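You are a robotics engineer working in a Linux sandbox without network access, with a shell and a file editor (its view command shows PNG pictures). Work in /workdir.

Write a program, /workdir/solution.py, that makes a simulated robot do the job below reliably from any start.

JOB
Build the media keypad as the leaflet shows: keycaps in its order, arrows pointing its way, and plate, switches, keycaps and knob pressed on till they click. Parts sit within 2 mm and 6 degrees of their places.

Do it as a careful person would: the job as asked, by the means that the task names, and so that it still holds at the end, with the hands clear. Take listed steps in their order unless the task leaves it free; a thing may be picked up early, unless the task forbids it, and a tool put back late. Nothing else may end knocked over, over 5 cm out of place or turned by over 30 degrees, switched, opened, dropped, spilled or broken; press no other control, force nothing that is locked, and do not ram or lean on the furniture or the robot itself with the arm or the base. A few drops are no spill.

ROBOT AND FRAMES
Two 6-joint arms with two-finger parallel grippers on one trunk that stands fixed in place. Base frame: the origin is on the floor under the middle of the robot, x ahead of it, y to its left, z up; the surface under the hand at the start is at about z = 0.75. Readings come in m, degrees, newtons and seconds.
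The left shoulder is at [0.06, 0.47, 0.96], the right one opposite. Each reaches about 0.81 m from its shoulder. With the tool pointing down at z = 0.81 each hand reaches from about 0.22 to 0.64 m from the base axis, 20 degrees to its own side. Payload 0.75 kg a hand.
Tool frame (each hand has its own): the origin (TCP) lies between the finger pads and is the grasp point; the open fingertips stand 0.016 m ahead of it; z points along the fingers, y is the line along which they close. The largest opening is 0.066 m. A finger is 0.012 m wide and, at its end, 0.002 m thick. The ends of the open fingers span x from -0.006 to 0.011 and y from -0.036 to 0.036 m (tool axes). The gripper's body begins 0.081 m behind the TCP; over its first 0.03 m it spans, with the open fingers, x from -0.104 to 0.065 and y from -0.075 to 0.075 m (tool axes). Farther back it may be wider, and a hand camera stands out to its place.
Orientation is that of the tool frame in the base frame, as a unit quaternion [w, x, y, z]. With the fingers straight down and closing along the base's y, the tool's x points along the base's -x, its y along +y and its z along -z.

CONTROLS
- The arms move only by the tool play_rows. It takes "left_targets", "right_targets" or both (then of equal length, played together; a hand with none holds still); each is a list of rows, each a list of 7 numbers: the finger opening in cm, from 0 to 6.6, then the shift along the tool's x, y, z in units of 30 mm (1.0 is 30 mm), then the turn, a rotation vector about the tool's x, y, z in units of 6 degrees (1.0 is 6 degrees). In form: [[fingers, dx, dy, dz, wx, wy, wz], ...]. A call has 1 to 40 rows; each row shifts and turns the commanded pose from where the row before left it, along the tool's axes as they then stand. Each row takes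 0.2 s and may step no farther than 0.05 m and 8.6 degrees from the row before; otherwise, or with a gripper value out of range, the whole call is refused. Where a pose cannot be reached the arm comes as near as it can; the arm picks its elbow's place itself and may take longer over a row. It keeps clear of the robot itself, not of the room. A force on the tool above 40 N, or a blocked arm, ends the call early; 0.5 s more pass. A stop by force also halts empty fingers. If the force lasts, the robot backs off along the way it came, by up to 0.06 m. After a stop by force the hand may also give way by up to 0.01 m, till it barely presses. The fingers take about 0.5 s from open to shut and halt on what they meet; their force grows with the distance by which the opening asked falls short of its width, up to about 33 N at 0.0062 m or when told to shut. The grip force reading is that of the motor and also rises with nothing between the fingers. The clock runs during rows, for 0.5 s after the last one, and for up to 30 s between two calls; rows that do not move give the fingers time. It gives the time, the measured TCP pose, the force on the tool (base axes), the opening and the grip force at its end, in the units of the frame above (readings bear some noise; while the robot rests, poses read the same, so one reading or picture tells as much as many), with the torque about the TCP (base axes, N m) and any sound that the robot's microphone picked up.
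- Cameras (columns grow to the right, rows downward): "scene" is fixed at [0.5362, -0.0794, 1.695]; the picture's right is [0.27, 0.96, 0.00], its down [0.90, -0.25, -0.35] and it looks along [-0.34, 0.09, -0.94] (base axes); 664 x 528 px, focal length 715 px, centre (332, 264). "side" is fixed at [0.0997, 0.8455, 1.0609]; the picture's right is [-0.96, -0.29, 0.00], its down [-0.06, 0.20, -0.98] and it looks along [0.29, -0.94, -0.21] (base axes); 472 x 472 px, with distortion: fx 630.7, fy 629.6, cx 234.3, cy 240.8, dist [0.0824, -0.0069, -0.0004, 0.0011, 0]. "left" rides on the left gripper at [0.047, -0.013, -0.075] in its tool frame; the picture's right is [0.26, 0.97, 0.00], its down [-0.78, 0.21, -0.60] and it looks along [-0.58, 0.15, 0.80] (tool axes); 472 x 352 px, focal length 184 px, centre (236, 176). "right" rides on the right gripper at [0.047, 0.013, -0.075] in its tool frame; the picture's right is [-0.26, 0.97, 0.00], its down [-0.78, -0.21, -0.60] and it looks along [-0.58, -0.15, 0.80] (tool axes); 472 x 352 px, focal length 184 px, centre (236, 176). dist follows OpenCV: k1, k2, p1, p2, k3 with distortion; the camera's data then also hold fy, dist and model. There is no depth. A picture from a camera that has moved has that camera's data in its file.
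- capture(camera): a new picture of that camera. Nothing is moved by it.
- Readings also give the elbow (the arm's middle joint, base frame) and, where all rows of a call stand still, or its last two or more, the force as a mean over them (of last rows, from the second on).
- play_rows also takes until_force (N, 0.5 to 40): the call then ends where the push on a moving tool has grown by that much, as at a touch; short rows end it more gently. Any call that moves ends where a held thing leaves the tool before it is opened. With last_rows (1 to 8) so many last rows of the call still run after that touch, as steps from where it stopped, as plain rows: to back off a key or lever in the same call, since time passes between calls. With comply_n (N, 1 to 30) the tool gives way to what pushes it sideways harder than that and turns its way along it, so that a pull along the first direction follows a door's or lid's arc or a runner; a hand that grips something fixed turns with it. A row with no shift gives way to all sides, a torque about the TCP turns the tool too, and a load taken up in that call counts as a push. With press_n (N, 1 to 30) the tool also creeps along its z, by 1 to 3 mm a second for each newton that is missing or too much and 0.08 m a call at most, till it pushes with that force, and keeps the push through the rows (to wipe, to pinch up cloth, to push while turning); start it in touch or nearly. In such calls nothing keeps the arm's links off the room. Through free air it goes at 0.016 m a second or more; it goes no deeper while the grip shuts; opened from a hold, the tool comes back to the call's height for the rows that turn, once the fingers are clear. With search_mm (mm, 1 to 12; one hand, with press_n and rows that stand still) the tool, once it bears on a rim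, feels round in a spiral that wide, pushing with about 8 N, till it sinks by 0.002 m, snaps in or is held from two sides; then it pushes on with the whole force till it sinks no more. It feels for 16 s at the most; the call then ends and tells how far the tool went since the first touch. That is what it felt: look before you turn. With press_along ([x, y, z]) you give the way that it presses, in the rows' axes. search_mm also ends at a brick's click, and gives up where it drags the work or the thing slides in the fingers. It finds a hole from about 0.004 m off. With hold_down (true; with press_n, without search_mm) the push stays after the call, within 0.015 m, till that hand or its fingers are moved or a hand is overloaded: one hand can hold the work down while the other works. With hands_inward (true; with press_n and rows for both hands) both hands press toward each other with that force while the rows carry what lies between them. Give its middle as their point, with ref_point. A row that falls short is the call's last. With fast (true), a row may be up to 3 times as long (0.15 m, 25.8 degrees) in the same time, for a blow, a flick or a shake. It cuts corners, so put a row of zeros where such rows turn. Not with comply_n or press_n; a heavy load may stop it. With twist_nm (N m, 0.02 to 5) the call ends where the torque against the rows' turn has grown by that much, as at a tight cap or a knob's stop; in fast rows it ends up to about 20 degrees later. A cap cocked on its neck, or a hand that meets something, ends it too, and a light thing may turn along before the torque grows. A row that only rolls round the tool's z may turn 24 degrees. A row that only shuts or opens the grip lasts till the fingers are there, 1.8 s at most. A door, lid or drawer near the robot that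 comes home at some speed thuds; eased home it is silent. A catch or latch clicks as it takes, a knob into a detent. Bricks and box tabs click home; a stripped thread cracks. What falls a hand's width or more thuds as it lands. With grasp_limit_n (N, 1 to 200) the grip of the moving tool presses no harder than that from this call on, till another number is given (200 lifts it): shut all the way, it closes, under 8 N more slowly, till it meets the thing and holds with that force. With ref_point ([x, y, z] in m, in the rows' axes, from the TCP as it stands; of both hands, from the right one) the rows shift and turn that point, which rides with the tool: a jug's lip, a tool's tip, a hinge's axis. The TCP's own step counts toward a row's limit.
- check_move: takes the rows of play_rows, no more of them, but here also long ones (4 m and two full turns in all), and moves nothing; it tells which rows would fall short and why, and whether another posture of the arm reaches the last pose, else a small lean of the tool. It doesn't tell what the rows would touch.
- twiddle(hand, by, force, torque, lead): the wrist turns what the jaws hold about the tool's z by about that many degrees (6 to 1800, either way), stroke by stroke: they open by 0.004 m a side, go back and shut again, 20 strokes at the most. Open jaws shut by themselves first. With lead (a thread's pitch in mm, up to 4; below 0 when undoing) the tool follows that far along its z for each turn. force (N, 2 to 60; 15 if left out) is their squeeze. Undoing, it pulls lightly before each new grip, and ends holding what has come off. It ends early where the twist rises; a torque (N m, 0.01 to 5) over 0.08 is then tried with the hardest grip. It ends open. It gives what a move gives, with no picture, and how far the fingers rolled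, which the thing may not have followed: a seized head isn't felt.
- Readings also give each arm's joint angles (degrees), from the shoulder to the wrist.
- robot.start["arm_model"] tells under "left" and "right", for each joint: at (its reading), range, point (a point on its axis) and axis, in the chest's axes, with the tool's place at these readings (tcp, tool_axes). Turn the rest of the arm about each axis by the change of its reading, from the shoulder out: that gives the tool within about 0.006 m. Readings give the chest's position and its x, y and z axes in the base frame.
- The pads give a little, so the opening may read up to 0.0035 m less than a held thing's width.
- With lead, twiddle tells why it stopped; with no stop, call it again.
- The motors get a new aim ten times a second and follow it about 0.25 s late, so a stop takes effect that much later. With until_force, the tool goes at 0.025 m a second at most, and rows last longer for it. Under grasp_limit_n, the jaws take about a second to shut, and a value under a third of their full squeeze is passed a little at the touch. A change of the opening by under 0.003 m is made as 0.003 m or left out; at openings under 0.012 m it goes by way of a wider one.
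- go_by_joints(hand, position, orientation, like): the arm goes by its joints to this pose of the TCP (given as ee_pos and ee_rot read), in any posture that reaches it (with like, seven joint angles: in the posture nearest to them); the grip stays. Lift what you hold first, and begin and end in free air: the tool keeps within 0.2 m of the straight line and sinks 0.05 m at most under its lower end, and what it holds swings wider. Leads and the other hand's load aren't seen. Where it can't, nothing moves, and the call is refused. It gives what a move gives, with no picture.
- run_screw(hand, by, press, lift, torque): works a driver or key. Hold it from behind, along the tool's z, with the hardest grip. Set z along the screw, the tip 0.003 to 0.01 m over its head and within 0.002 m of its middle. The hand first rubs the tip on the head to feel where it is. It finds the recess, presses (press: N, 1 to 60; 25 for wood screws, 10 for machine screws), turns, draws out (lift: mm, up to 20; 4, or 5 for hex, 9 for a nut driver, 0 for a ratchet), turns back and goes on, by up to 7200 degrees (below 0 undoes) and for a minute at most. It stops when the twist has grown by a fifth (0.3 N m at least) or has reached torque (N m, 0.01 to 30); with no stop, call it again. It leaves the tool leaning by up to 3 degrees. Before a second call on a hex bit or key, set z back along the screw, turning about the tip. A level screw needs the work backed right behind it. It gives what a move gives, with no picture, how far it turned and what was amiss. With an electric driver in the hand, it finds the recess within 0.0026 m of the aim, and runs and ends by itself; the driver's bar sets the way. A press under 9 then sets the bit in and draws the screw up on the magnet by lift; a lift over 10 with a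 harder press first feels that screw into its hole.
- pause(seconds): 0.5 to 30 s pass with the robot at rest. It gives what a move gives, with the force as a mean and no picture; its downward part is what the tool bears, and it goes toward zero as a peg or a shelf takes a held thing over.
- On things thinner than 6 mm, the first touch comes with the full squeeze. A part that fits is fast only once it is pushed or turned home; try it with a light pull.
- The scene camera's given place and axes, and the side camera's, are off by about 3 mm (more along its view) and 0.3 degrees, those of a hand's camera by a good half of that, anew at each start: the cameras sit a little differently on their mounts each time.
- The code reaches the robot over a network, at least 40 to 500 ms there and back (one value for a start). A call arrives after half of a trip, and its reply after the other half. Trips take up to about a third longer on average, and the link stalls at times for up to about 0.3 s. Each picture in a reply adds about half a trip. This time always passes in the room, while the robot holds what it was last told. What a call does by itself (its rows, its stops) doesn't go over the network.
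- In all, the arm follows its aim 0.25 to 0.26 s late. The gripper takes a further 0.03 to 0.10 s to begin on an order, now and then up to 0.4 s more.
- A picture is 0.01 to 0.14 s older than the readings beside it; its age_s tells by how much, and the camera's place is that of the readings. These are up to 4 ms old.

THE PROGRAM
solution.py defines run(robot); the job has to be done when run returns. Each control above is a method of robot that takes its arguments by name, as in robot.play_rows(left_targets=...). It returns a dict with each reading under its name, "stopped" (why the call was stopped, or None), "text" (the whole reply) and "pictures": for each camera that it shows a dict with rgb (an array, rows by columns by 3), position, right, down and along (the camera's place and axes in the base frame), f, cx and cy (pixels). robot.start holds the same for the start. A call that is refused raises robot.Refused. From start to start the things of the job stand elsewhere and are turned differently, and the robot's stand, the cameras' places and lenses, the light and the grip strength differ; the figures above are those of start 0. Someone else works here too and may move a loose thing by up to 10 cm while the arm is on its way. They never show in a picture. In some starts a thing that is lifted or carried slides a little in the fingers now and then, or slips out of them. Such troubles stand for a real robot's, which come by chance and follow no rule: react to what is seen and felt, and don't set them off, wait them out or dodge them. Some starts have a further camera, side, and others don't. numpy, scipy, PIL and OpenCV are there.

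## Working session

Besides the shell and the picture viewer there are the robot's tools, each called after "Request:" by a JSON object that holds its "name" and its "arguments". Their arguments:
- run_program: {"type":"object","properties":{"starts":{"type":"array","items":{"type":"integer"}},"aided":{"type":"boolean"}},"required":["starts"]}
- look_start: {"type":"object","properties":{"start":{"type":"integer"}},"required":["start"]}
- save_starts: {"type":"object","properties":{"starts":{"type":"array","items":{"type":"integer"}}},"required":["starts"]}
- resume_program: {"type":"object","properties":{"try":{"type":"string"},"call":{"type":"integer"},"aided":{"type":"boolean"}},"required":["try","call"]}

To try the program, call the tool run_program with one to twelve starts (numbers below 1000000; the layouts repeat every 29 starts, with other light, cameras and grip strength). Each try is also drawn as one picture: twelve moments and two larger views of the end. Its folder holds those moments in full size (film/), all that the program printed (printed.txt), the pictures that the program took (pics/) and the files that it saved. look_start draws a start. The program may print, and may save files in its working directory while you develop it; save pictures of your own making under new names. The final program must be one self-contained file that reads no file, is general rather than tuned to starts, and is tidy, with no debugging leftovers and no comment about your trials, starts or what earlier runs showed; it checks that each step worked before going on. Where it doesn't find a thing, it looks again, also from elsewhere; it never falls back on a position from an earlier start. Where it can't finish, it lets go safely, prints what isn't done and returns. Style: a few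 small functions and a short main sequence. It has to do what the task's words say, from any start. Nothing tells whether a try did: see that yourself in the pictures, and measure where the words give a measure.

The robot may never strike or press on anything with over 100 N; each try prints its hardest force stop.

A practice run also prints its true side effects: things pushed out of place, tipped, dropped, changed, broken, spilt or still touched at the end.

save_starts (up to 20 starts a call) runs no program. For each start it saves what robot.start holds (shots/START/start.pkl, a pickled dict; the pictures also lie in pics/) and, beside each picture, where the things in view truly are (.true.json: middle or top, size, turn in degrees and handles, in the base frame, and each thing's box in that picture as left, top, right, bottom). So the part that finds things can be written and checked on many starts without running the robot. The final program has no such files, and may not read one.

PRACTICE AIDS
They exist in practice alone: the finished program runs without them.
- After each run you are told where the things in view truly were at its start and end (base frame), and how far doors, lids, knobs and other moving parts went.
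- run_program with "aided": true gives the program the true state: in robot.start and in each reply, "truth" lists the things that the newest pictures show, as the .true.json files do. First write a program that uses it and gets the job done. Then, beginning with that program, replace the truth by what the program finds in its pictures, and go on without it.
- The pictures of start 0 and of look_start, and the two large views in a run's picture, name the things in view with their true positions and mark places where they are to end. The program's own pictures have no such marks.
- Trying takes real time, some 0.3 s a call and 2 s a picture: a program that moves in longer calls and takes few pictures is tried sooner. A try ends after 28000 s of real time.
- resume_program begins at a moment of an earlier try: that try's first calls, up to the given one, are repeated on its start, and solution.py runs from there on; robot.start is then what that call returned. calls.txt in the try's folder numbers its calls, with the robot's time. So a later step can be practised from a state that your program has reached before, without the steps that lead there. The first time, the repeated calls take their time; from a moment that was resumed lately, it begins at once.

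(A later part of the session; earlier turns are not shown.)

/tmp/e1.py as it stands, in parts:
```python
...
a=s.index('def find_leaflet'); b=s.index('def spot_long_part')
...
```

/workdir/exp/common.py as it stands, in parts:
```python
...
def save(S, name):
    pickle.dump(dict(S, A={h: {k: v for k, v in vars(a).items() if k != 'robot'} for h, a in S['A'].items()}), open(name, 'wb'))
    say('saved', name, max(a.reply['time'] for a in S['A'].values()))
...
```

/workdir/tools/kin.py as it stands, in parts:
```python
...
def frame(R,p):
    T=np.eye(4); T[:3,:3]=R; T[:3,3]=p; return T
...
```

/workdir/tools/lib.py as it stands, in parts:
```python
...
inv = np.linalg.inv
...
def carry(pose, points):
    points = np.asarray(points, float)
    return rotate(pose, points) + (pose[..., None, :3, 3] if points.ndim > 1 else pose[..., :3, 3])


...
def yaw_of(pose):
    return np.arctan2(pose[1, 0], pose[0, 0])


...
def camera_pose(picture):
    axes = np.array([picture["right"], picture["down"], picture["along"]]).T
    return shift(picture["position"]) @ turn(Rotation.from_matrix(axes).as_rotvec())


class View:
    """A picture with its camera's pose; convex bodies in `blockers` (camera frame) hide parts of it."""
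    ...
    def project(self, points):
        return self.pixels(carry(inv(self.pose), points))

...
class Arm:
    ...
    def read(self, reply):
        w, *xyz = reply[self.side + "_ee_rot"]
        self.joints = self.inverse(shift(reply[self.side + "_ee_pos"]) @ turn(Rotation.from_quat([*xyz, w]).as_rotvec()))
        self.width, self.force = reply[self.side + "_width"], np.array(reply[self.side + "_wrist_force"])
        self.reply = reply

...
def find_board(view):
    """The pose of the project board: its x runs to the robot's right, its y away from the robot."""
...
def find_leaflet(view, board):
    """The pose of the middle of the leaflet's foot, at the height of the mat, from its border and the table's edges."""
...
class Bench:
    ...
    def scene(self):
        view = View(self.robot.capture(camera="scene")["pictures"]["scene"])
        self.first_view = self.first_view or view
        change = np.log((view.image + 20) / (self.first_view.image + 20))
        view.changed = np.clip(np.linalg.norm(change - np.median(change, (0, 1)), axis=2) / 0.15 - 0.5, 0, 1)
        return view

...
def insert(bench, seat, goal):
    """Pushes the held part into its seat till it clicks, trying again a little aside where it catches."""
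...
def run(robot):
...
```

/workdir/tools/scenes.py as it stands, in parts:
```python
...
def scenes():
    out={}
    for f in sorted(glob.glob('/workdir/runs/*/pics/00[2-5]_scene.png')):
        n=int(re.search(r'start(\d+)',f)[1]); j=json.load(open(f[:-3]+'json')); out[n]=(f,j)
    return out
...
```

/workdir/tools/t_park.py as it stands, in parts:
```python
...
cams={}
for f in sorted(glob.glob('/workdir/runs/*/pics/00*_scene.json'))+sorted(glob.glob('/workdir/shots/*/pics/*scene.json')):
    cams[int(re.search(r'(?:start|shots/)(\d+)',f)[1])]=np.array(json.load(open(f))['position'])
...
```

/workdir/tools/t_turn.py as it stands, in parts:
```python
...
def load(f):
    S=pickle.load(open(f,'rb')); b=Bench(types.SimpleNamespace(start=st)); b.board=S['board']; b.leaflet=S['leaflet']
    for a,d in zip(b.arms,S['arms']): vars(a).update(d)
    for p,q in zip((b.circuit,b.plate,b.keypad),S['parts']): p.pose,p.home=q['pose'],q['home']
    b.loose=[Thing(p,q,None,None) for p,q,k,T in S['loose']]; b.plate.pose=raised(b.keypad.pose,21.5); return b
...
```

View /workdir/runs/090_start1002/film.png

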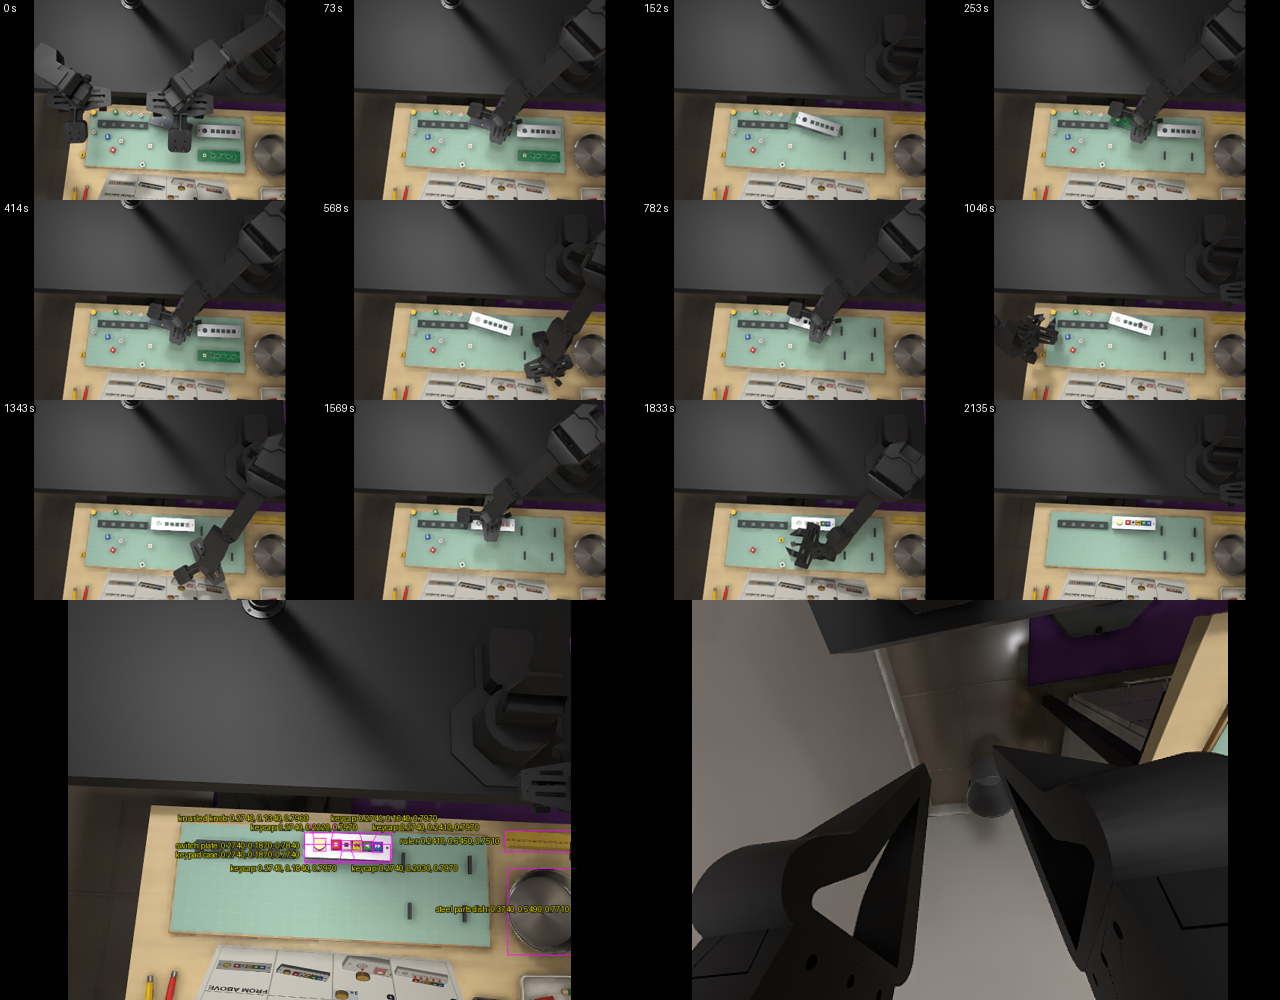

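```bash
cd /workdir && head -5 runs/090_start1002/calls.txt; echo; for s in $(seq 1000 1011); do echo "== $s: calls $(wc -l < runs/090_start$s/calls.txt); scene pics $(ls runs/090_start$s/pics/*scene.png | wc -l)"; grep -n -i -E "stop|thud|left the|slip|refus" runs/090_start$s/calls.txt | cut -c1-220 | head -12; done
```

```text
1 1.8 s go_by_joints
2 2.9 s go_by_joints
3 5.2 s go_by_joints
4 6.1 s go_by_joints
5 6.4 s capture

== 1000: calls 766; scene pics 2
== 1001: calls 693; scene pics 2
== 1002: calls 1409; scene pics 14
== 1003: calls 796; scene pics 2
== 1004: calls 863; scene pics 2
== 1005: calls 785; scene pics 3
== 1006: calls 979; scene pics 5
== 1007: calls 1031; scene pics 2
== 1008: calls 840; scene pics 2
== 1009: calls 793; scene pics 2
== 1010: calls 848; scene pics 3
== 1011: calls 886; scene pics 3
```

```bash
cd /workdir && cat > tools/t_final.py <<'EOF'
"""Top views of the finished keypads from the last hand-camera picture and the last film frame."""
import sys,glob,cv2,numpy as np
from PIL import Image
tiles=[]
for d in sorted(sum([glob.glob(f'/workdir/runs/{a}*') for a in sys.argv[1:]],[])):
    fs=sorted(glob.glob(d+'/pics/*_left.png'),key=lambda f:int(f.split('/')[-1].split('_')[0]))
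    im=np.array(Image.open(fs[-1]).convert('RGB')).copy()
    cv2.putText(im,d.split('start')[-1],(5,22),0,0.8,(255,0,255),2)
    tiles.append(im)
while len(tiles)%3: tiles.append(0*tiles[0])
out=np.vstack([np.hstack(tiles[i:i+3]) for i in range(0,len(tiles),3)])
Image.fromarray(out).save('/workdir/tmp/a.png')
EOF
python3 tools/t_final.py 090_
```

```text
(no output)
```

View /workdir/tmp/a.png

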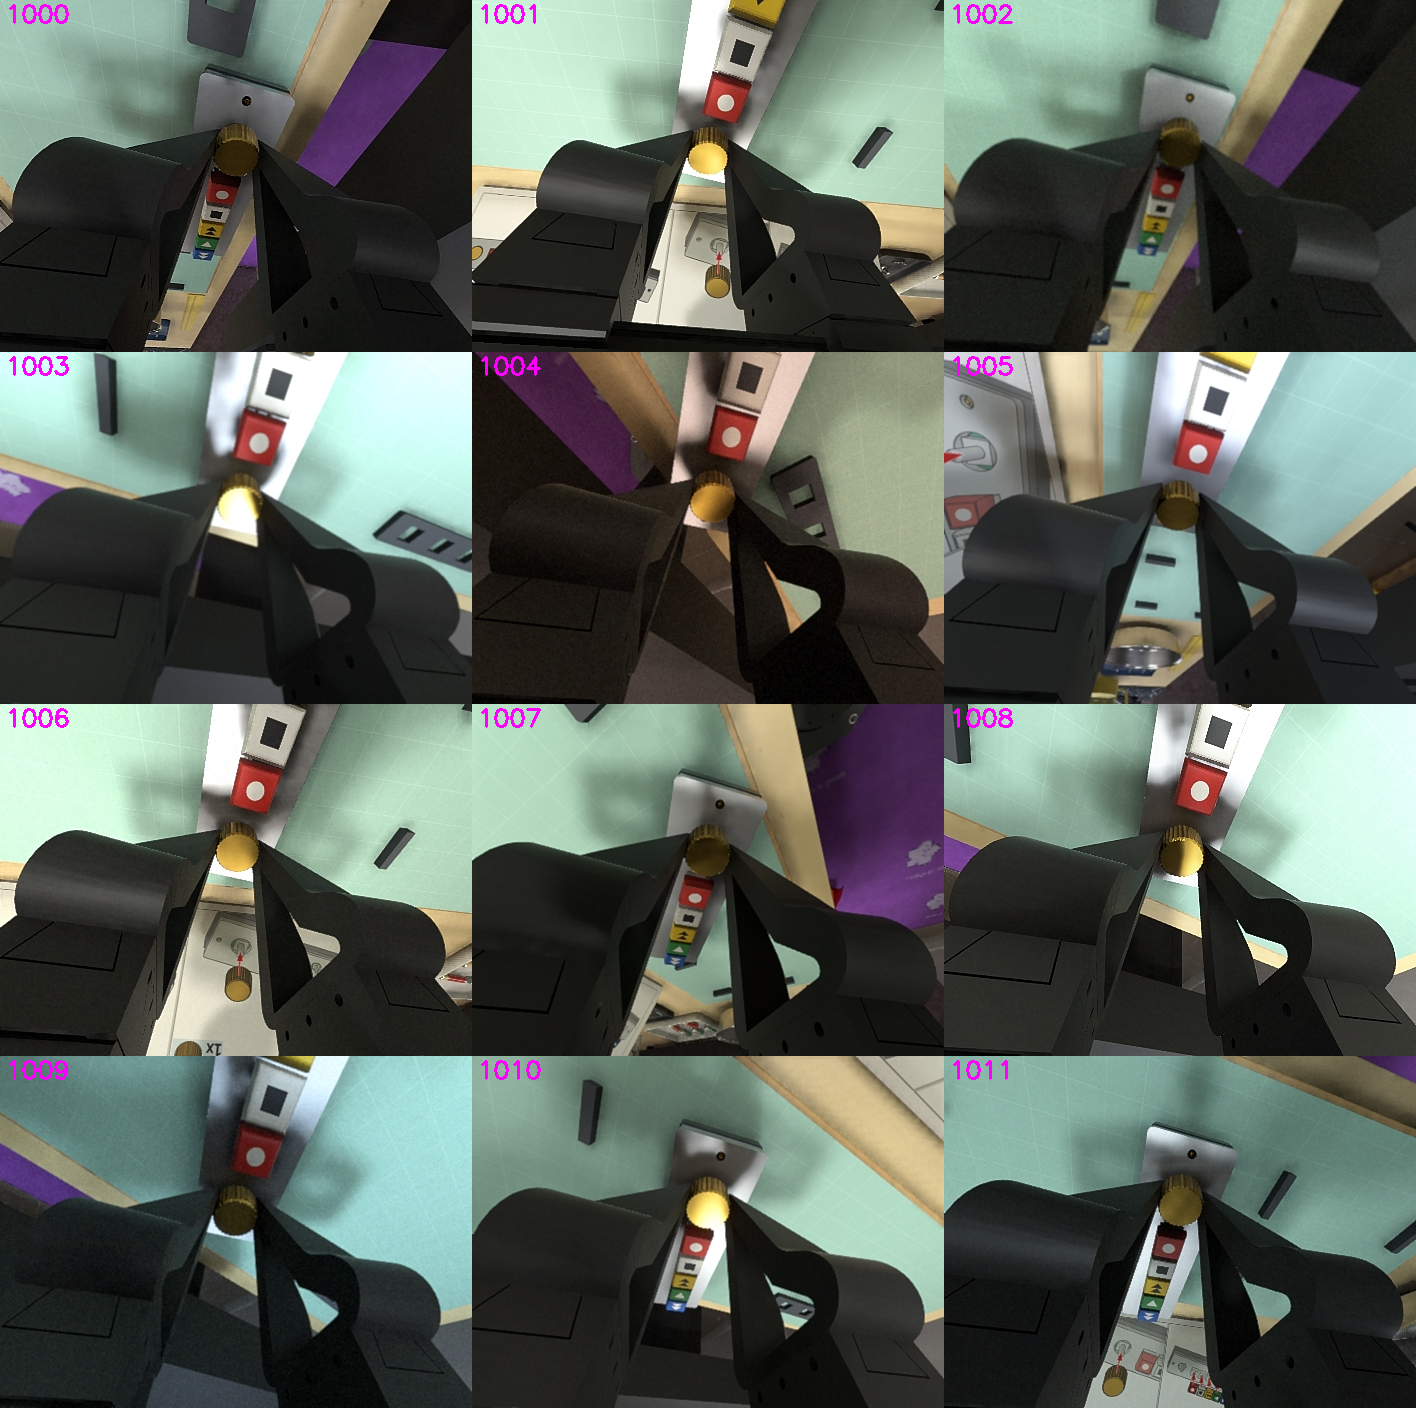

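```bash
cd /workdir && cat > tools/t_final2.py <<'EOF'
"""Enlarged crops of the finished keypad in the last film frame, turned so that the knob is on the right."""
import sys,glob,cv2,json,numpy as np
from PIL import Image
ends={1000:(.267,.227,-91),1001:(.379,.249,-11),1002:(.274,.187,-90),1003:(.373,.125,-173),1004:(.276,.148,-136),1005:(.439,.158,89),
1006:(.43,.248,-7),1007:(.407,.053,-135),1008:(.408,.135,-164),1009:(.348,.093,-151),1010:(.437,.122,12),1011:(.341,.125,-179)}
tiles=[]
for s,(x,y,yaw) in ends.items():
    d=glob.glob(f'/workdir/runs/090_start{s}')[0]
    im=np.array(Image.open(sorted(glob.glob(d+'/film/*.png'))[-1]).convert('RGB'))
    c=json.load(open(sorted(glob.glob(d+'/pics/*scene.json'))[0]))
    if s==1000: print(im.shape,c)
    R=np.array([c['right'],c['down'],c['along']]); p=np.array(c['position'])
    u,v=np.meshgrid(np.arange(-95,95,0.3),np.arange(36,-36,-0.3)); a=np.radians(yaw)
    P=np.stack([x+(u*np.cos(a)-v*np.sin(a))/1000,y+(u*np.sin(a)+v*np.cos(a))/1000,0*u+0.801],-1)
    q=(P-p)@R.T; k=im.shape[1]/(2*c['cx'])
    px=((c['f']*q[...,:2]/q[...,2:]+[c['cx'],c['cy']])*k-0.5).astype(np.float32)
    t=cv2.remap(im,px,None,cv2.INTER_CUBIC)
    cv2.putText(t,str(s),(5,22),0,0.8,(255,0,255),2); tiles.append(t)
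Image.fromarray(np.vstack([np.hstack(tiles[i:i+2]) for i in range(0,12,2)])).save('/workdir/tmp/a.png')
EOF
python3 tools/t_final2.py; ls tmp | head -50; ls shots | wc -l
```

```text
(400, 640, 3) {'position': [-0.0408, 0.105, 1.7031], 'right': [0.1429, -0.9897, 0.0], 'down': [-0.9287, -0.1341, -0.3459], 'along': [0.3423, 0.0494, -0.9383], 'f': 725.3, 'cx': 332.0, 'cy': 264.0, 'age_s': 0.074}
a.png
alias.pkl
b.png
b1.png
b2.png
ba.pkl
big.txt
c.png
fb_58_15_swi.pkl
fb_58_19_cir.pkl
fb_58_19_swi.pkl
fb_58_3_cir.pkl
fb_59_11_swi.pkl
fb_59_13_swi.pkl
fb_59_3_cir.pkl
fb_59_7_cir.pkl
fb_61_3_cir.pkl
fb_64_3_cir.pkl
fb_66_11_swi.pkl
fb_66_7_cir.pkl
fb_66_7_swi.pkl
fb_67_14_swi.pkl
fb_67_3_cir.pkl
fb_69_7_cir.pkl
fb_69_7_swi.pkl
fb_71_15_swi.pkl
fb_71_19_swi.pkl
fb_71_23_cir.pkl
fb_71_39_cir.pkl
fb_71_3_cir.pkl
fb_73_14_cir.pkl
fb_73_14_swi.pkl
fb_73_18_cir.pkl
fb_73_22_cir.pkl
fb_73_22_swi.pkl
fb_73_28_cir.pkl
fit0.pkl
fit11.pkl
fit12.pkl
front.pkl
insp.pkl
insp_b.pkl
lib_old.py
lost.pkl
lostrows.pkl
mv.pkl
o1.txt
o2.txt
pcb.pkl
pcb_g1.25.pkl
120
```

View /workdir/tmp/a.png

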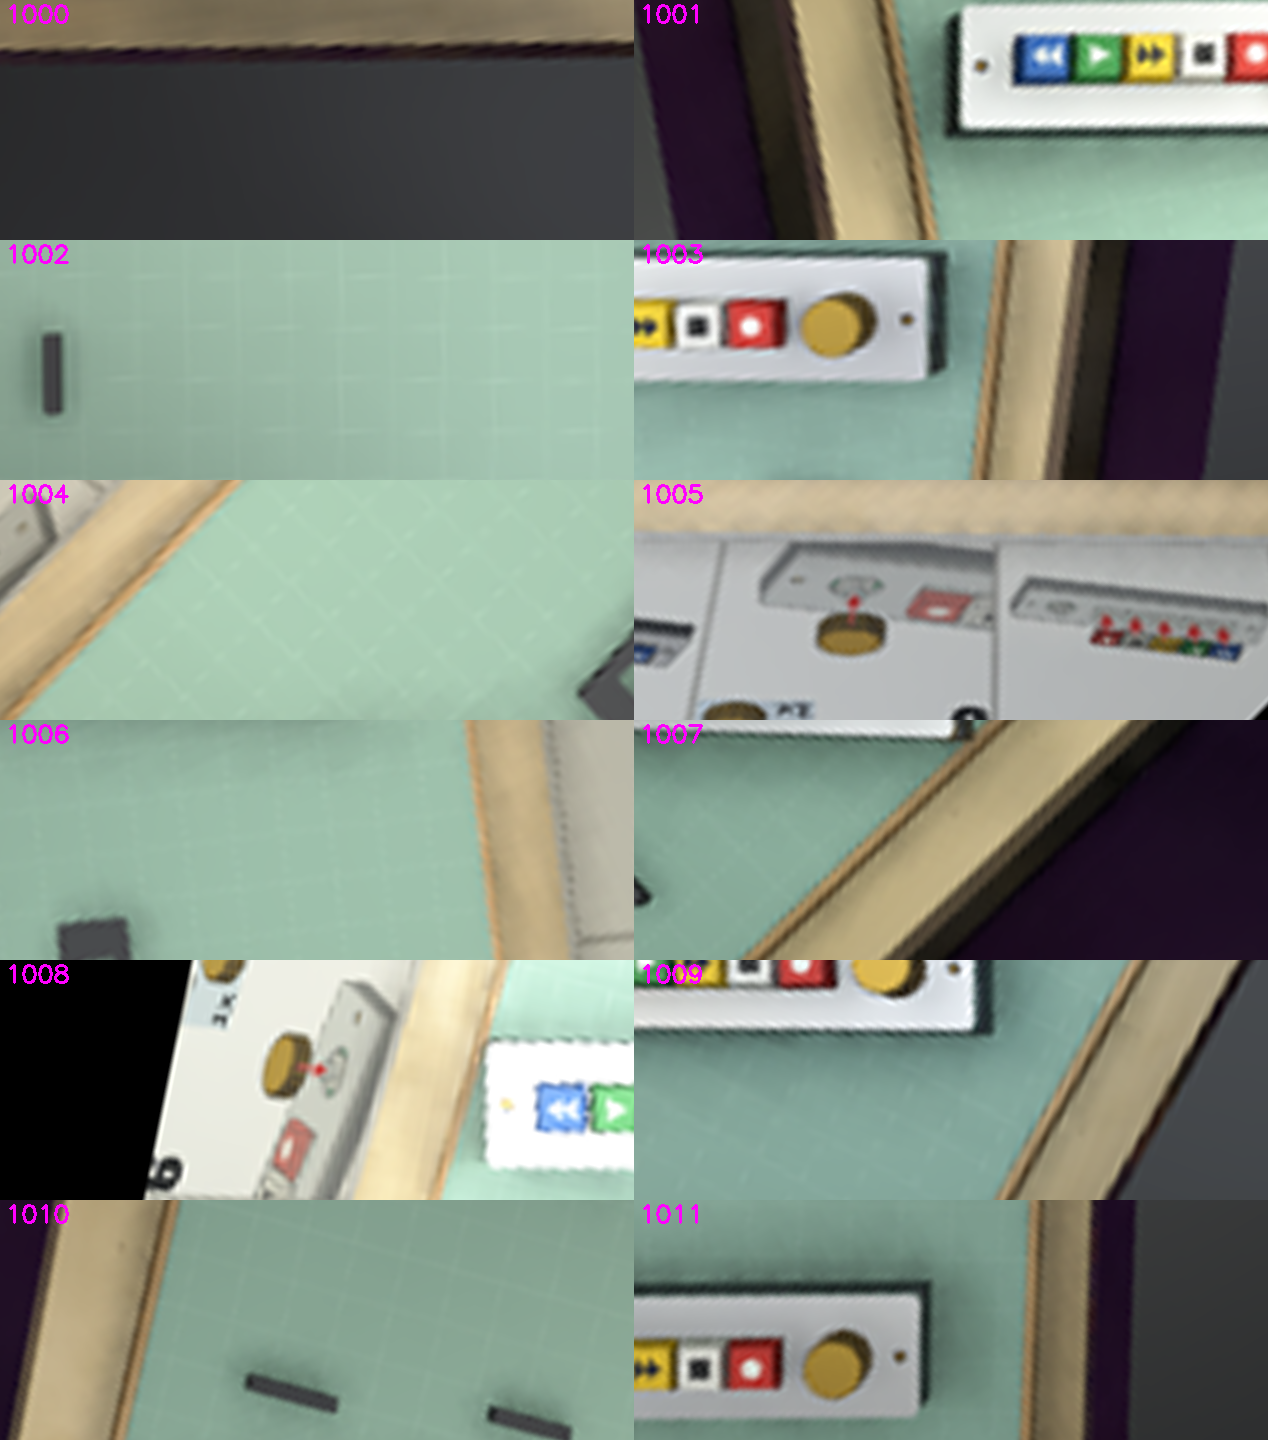

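```bash
cd /workdir && python3 - <<'EOF'
s=open('tools/t_final2.py').read()
s=s.replace("k=im.shape[1]/(2*c['cx'])","k=im.shape[0]/(2*c['cy'])").replace("*k-0.5)","*k-0.5+[(im.shape[1]-2*c['cx']*k)/2,0])")
open('tools/t_final2.py','w').write(s)
EOF
python3 tools/t_final2.py >/dev/null
cat > tools/t_leaf.py <<'EOF'
"""For each run, the calibration picture that shows the leaflet's FROM ABOVE panel best, straightened."""
import sys,glob,cv2,json,numpy as np
from PIL import Image
sys.path.insert(0,'/workdir'); import solution as S
tiles=[]
for d in sorted(glob.glob('/workdir/runs/090_start*')):
    f=sorted(glob.glob(d+'/pics/*scene.json'),key=lambda f:int(f.split('/')[-1].split('_')[0]))
    f=f[1] if f[0].split('/')[-1].startswith('000') else f[0]
    load=lambda f: dict(json.load(open(f)),rgb=np.array(Image.open(f[:-4]+'png').convert('RGB')))
    v=S.View(load(f)); board,_=S.find_board(v); L=S.find_leaflet(v,board)
    u,w=np.meshgrid(np.arange(90,225,0.33),np.arange(90,-5,-0.33))
    P=S.carry(L,(np.stack([u,w*np.sin(S.LEAFLET_LEAN),w*np.cos(S.LEAFLET_LEAN)-11],-1)*S.MM).reshape(-1,3))
    best=None
    for g in glob.glob(d+'/pics/*.json'):
        if 'side' in g: continue
        c=json.load(open(g)); 
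        pose=S.camera_pose(c); q=S.carry(S.inv(pose),P[::997]); px=q[:,:2]/np.maximum(q[:,2:],1e-3)*c['f']+[c['cx'],c['cy']]
        ok=(q[:,2]>0.02)&(px>0).all(1)&(px<[2*c['cx'],2*c['cy']]).all(1)
        if 'scene' not in g: ok&=px[:,1]<135
        sc=ok.mean()**4*cv2.contourArea(cv2.convexHull(px.clip(-999,999).astype(np.float32)))
        if best is None or sc>best[0]: best=(sc,g)
    c=load(best[1]); vv=S.View(c)
    px=(vv.project(P).reshape(u.shape+(2,))-0.5).astype(np.float32)
    t=cv2.remap(c['rgb'],px,None,cv2.INTER_CUBIC); cv2.putText(t,d[-4:]+' '+best[1].split('/')[-1][:-5],(5,22),0,0.7,(255,0,255),2); tiles.append(t)
Image.fromarray(np.vstack([np.hstack(tiles[i:i+3]) for i in range(0,12,3)])).save('/workdir/tmp/b.png')
EOF
python3 tools/t_leaf.py; rm -rf __pycache__
```

```text
(no output)
```

View /workdir/tmp/a.png

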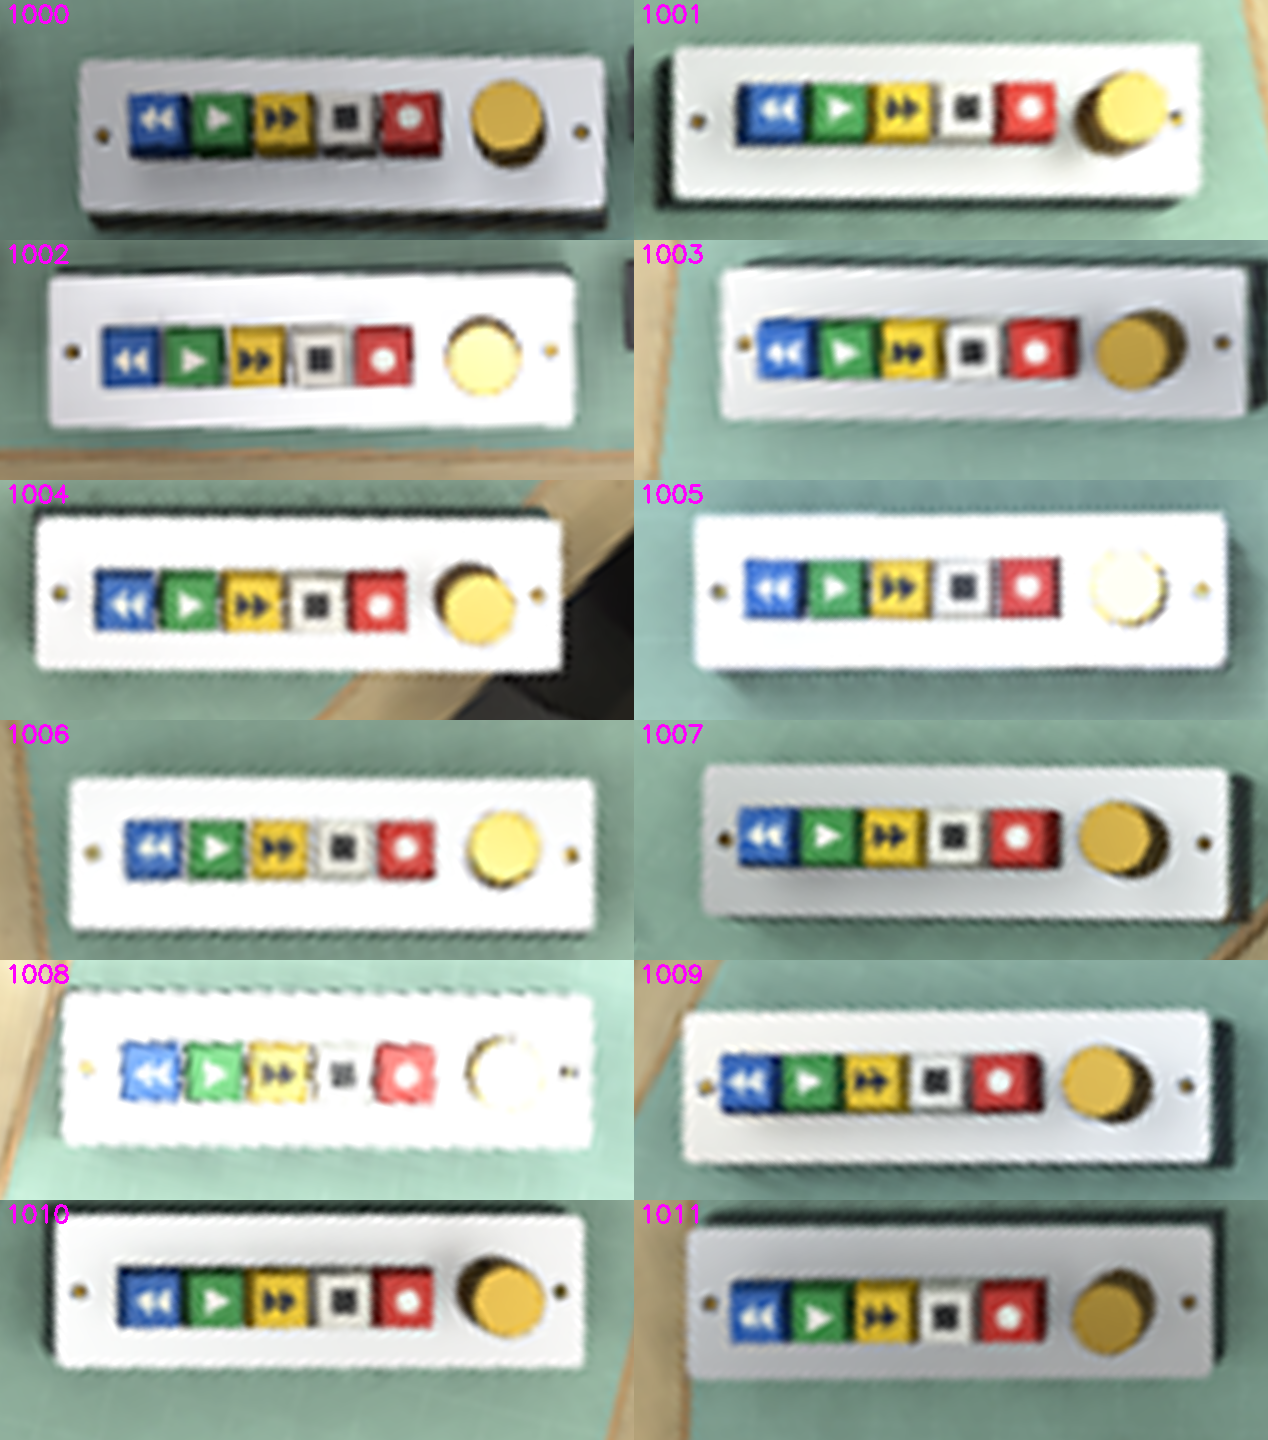

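View /workdir/tmp/b.png

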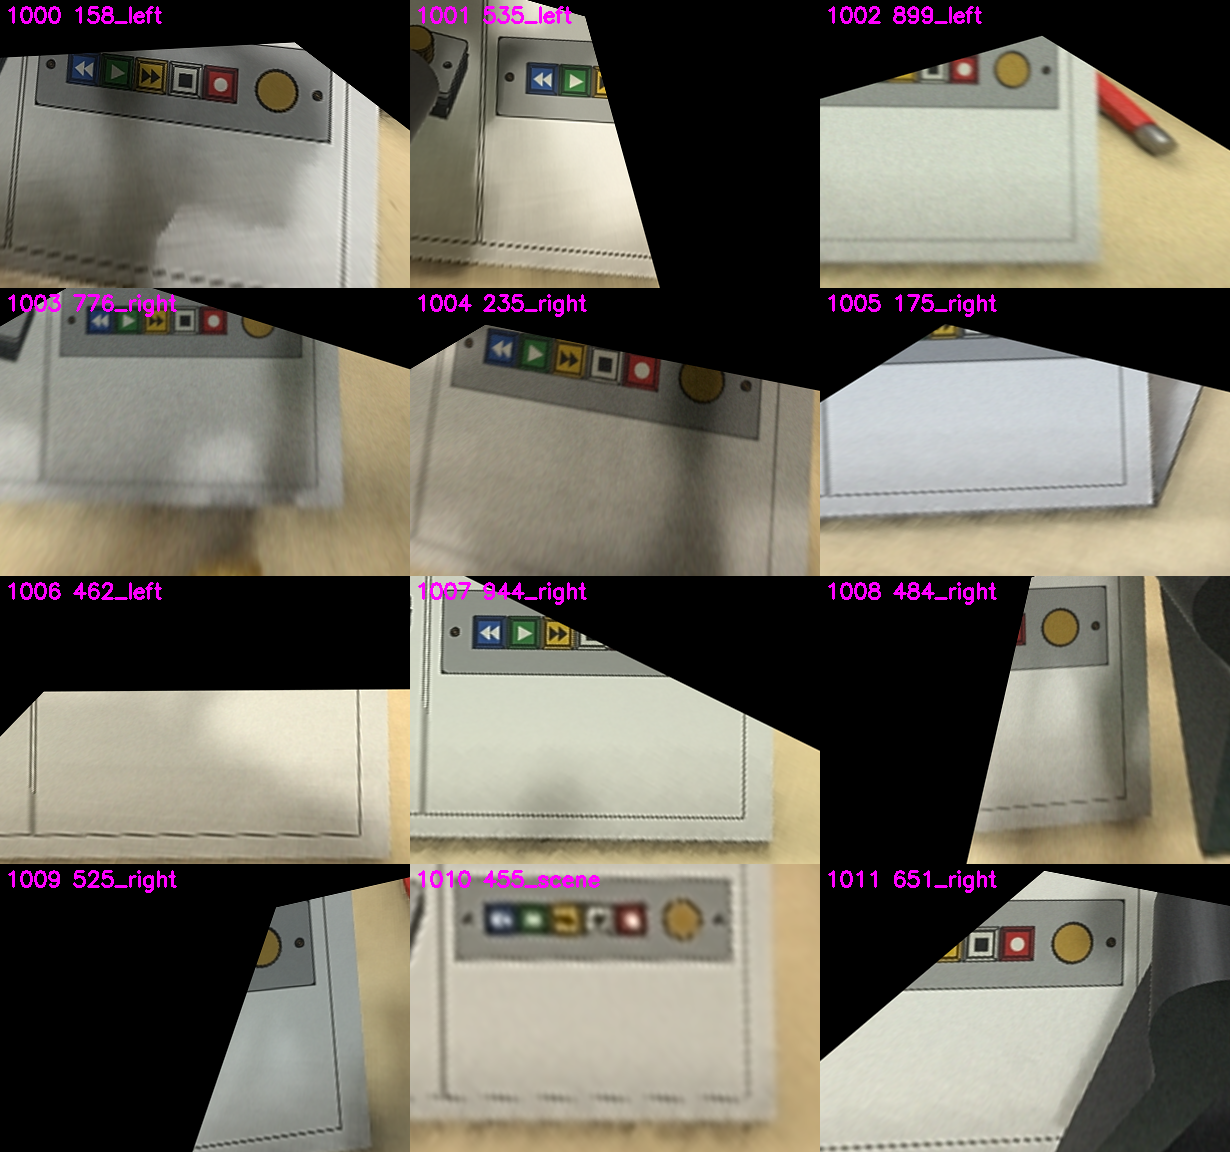

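```bash
cd /workdir && sed -e "s/if 'side' in g: continue/if 'scene' not in g or g.split('\/')[-1].startswith('000'): continue/" -e "s/np.arange(90,-5,-0.33)/np.arange(100,45,-0.33)/" tools/t_leaf.py > tools/t_leaf2.py && python3 tools/t_leaf2.py; rm -rf __pycache__
for s in 1002 1005 1006 1010 1011; do echo "$s: $(ls runs/090_start$s/pics/*scene.png | xargs -n1 basename | sed 's/_scene.png//' | sort -n | tr '\n' ' ')"; done
cat > tools/t_before.py <<'EOF'
"""The hand-camera pictures before (and after) given picture numbers of a run."""
import sys,glob,cv2,numpy as np
from PIL import Image
rows=[]
for spec in sys.argv[1:]:
    s,n=spec.split(':'); n=int(n)
    fs=sorted(glob.glob(f'/workdir/runs/090_start{s}/pics/*.png'),key=lambda f:int(f.split('/')[-1].split('_')[0]))
    i=[k for k,f in enumerate(fs) if int(f.split('/')[-1].split('_')[0])==n][0]
    row=[]
    for f in fs[i-3:i+1]:
        im=np.array(Image.open(f).convert('RGB'))
        if 'scene' in f:
            g=im.astype(int); m=(g[...,1]-g[...,0]>18)&(g[...,1]>90); ys,xs=np.nonzero(m); cx,cy=int(np.median(xs)),int(np.median(ys))
            im=np.pad(im,((200,200),(200,200),(0,0)))[cy+200-149:cy+200+149,cx:cx+400]
        im=cv2.resize(im,(400,298),interpolation=cv2.INTER_AREA).copy()
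        cv2.putText(im,s+' '+f.split('/')[-1][:-4],(5,20),0,0.6,(255,0,255),2); row.append(im)
    rows.append(np.hstack(row))
Image.fromarray(np.vstack(rows)).save('/workdir/tmp/a.png')
EOF
```

```text
1002: 000 006 128 138 163 173 229 238 273 282 605 684 870 895 
1005: 000 006 802 
1006: 000 006 089 100 552 
1010: 000 006 455 
1011: 000 006 664 
```

View /workdir/tmp/b.png

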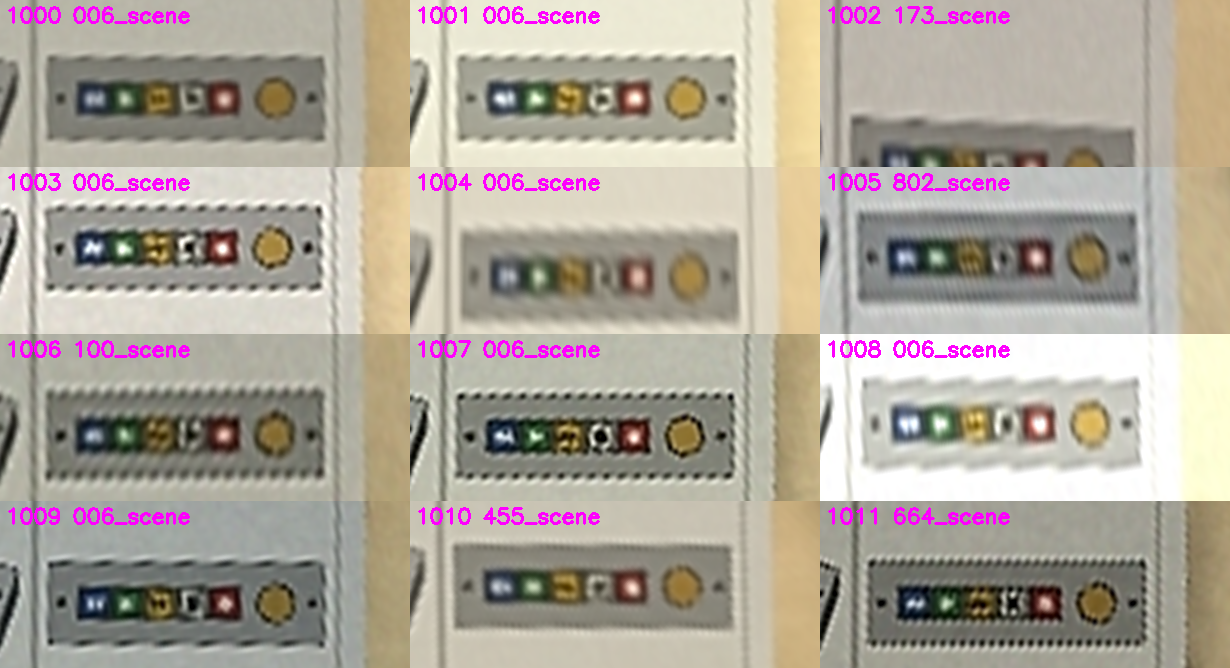

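```bash
cd /workdir && cat > tmp/chk.py <<'EOF'
import sys,glob,json,numpy as np
from PIL import Image
sys.dont_write_bytecode=True
sys.path.insert(0,'/workdir'); import solution as S
load=lambda f: dict(json.load(open(f)),rgb=np.array(Image.open(f[:-4]+'png').convert('RGB')))
for s in (1000,1002,1003,1004,1007,1008,1009,1010,1011):
    v=S.View(load(f'/workdir/runs/090_start{s}/pics/006_scene.json')); b,q=S.find_board(v); L=S.find_leaflet(v,b)
    print(s,b[:2,3].round(3),round(np.degrees(S.yaw_of(b)),1),round(q,2),'leaflet foot',L[:2,3].round(3),round(np.degrees(S.yaw_of(L)),1))
EOF
python3 tmp/chk.py; python3 tools/t_before.py 1005:802 1006:89 1006:552 1010:455 1011:664
```

```text
1000 [0.341 0.204] -90.0 0.66 leaflet foot [0.474 0.204] -90.0
1002 [0.34  0.164] -90.1 0.59 leaflet foot [0.473 0.164] -90.1
1003 [0.379 0.061] -88.6 0.7 leaflet foot [0.514 0.056] -89.9
1004 [0.341 0.165] -89.8 0.57 leaflet foot [0.474 0.166] -89.8
1007 [0.441 0.012] -90.1 0.77 leaflet foot [0.576 0.01 ] -90.1
1008 [0.385 0.108] -90.2 0.5 leaflet foot [0.517 0.105] -90.2
1009 [0.345 0.07 ] -90.2 0.76 leaflet foot [0.48  0.063] -90.2
1010 [0.442 0.068] -91.9 0.64 leaflet foot [0.572 0.066] -89.7
1011 [0.333 0.057] -90.4 0.68 leaflet foot [0.479 0.06 ] -89.9
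```

View /workdir/tmp/a.png

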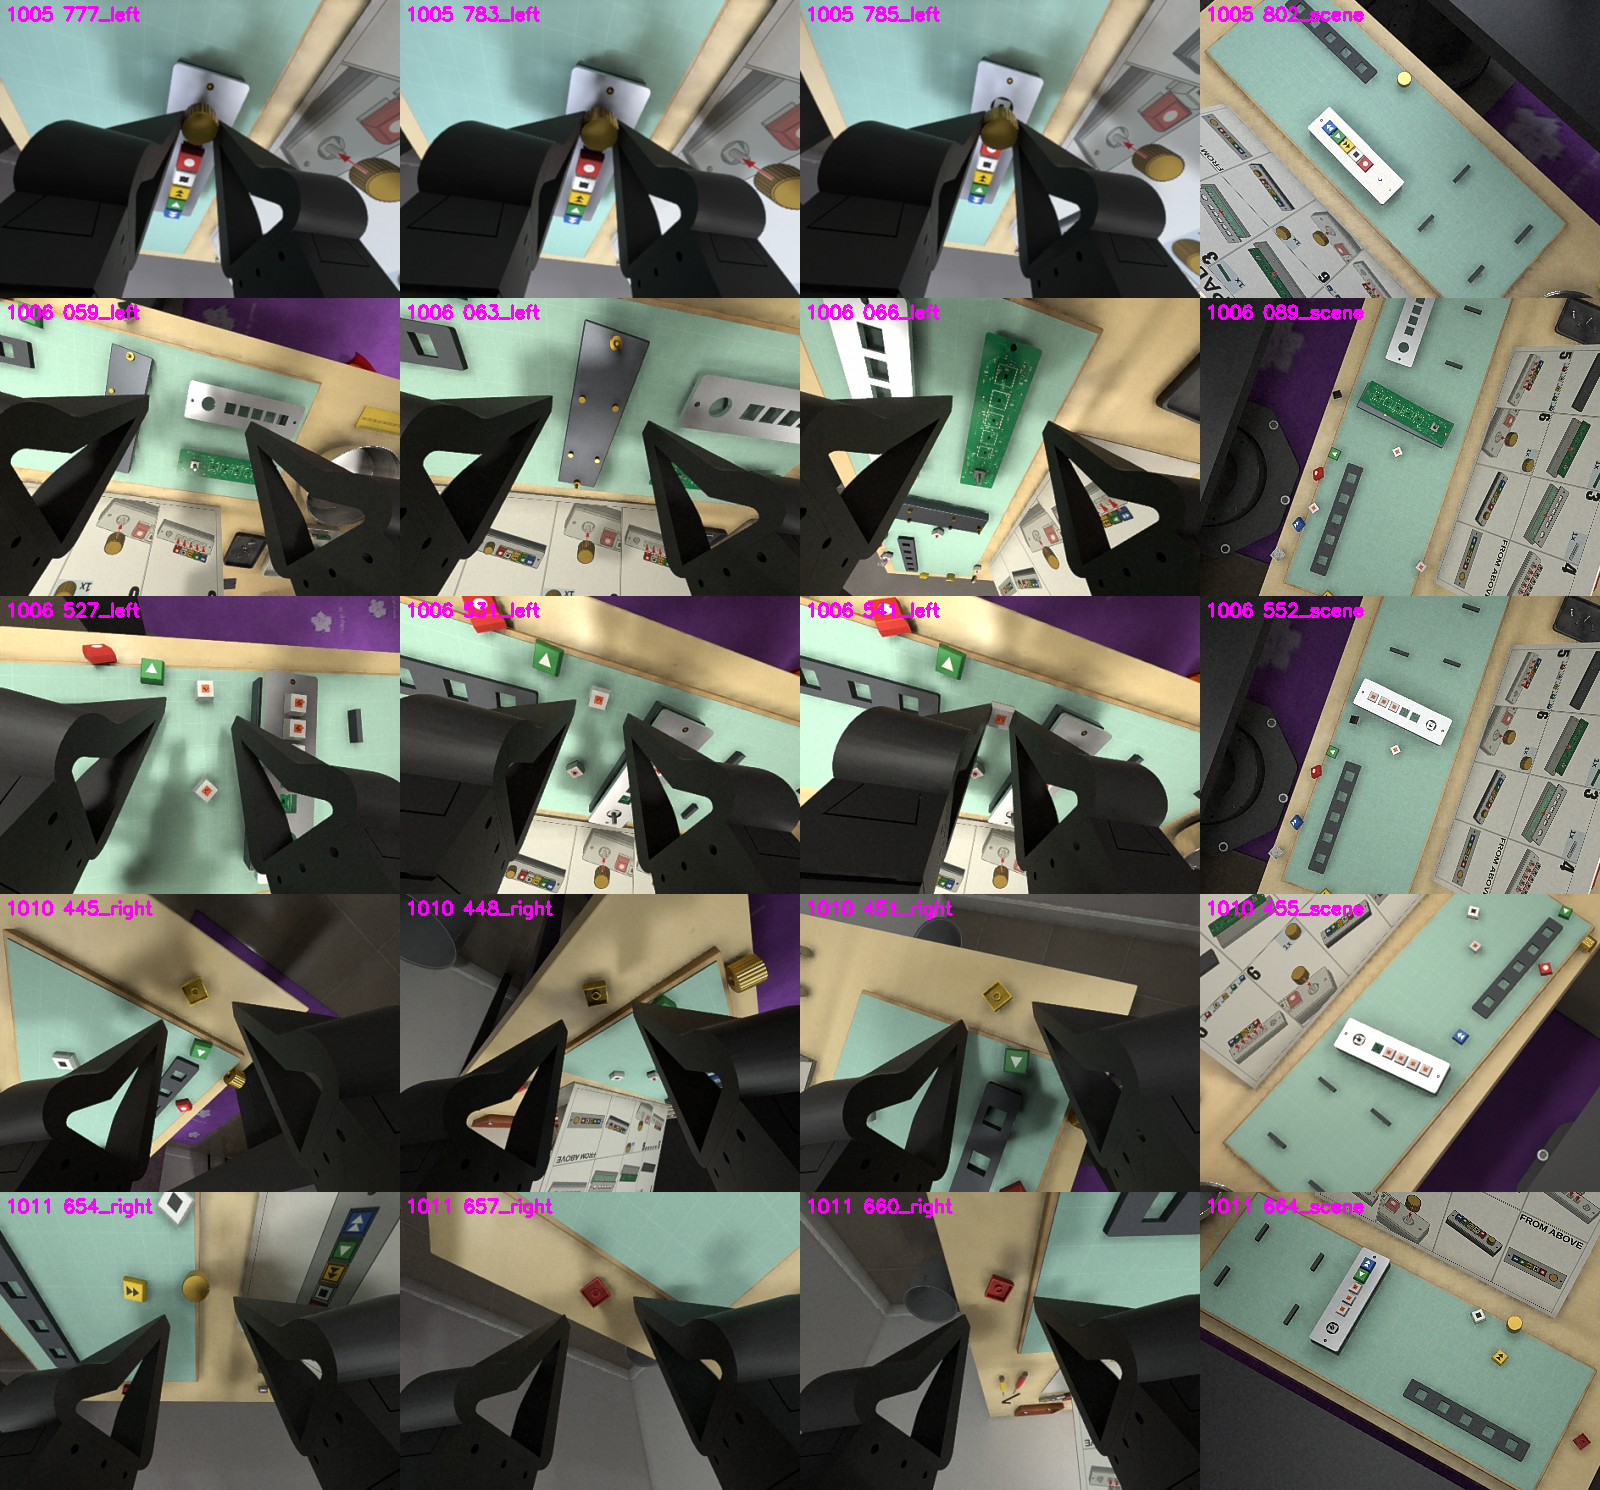

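```bash
cd /workdir && python3 tools/t_before.py 1002:128 1002:163 1002:229 1002:273 && cp tmp/a.png tmp/b.png && python3 tools/t_before.py 1002:605 1002:684 1002:870 1002:895; ls runs/090_start1002/pics/*.png | xargs -n1 basename | sed 's/.png//' | sort -n | awk -F_ '$1>50 && $1<420' | tr '\n' ' '; echo; ls runs/090_start1005/pics/*.png | xargs -n1 basename | sed 's/.png//' | sort -n | awk -F_ '$1>720' | tr '\n' ' '
```

```text
053_left 055_left 057_left 060_left 064_left 067_left 081_left 095_left 099_left 102_left 106_left 128_scene 133_left 138_scene 142_left 163_scene 168_left 173_scene 177_left 189_left 201_left 205_left 208_left 229_scene 233_left 238_scene 242_left 255_left 263_left 273_scene 277_left 282_scene 286_left 289_left 301_left 315_left 318_left 329_left 335_left 347_left 350_left 354_left 366_left 374_left 379_left 384_left 389_left 397_left 405_left 
721_right 729_right 743_left 746_left 750_left 764_left 768_left 777_left 783_left 785_left 802_scene 806_left 809_left 812_left 821_left 825_left 832_left 
```

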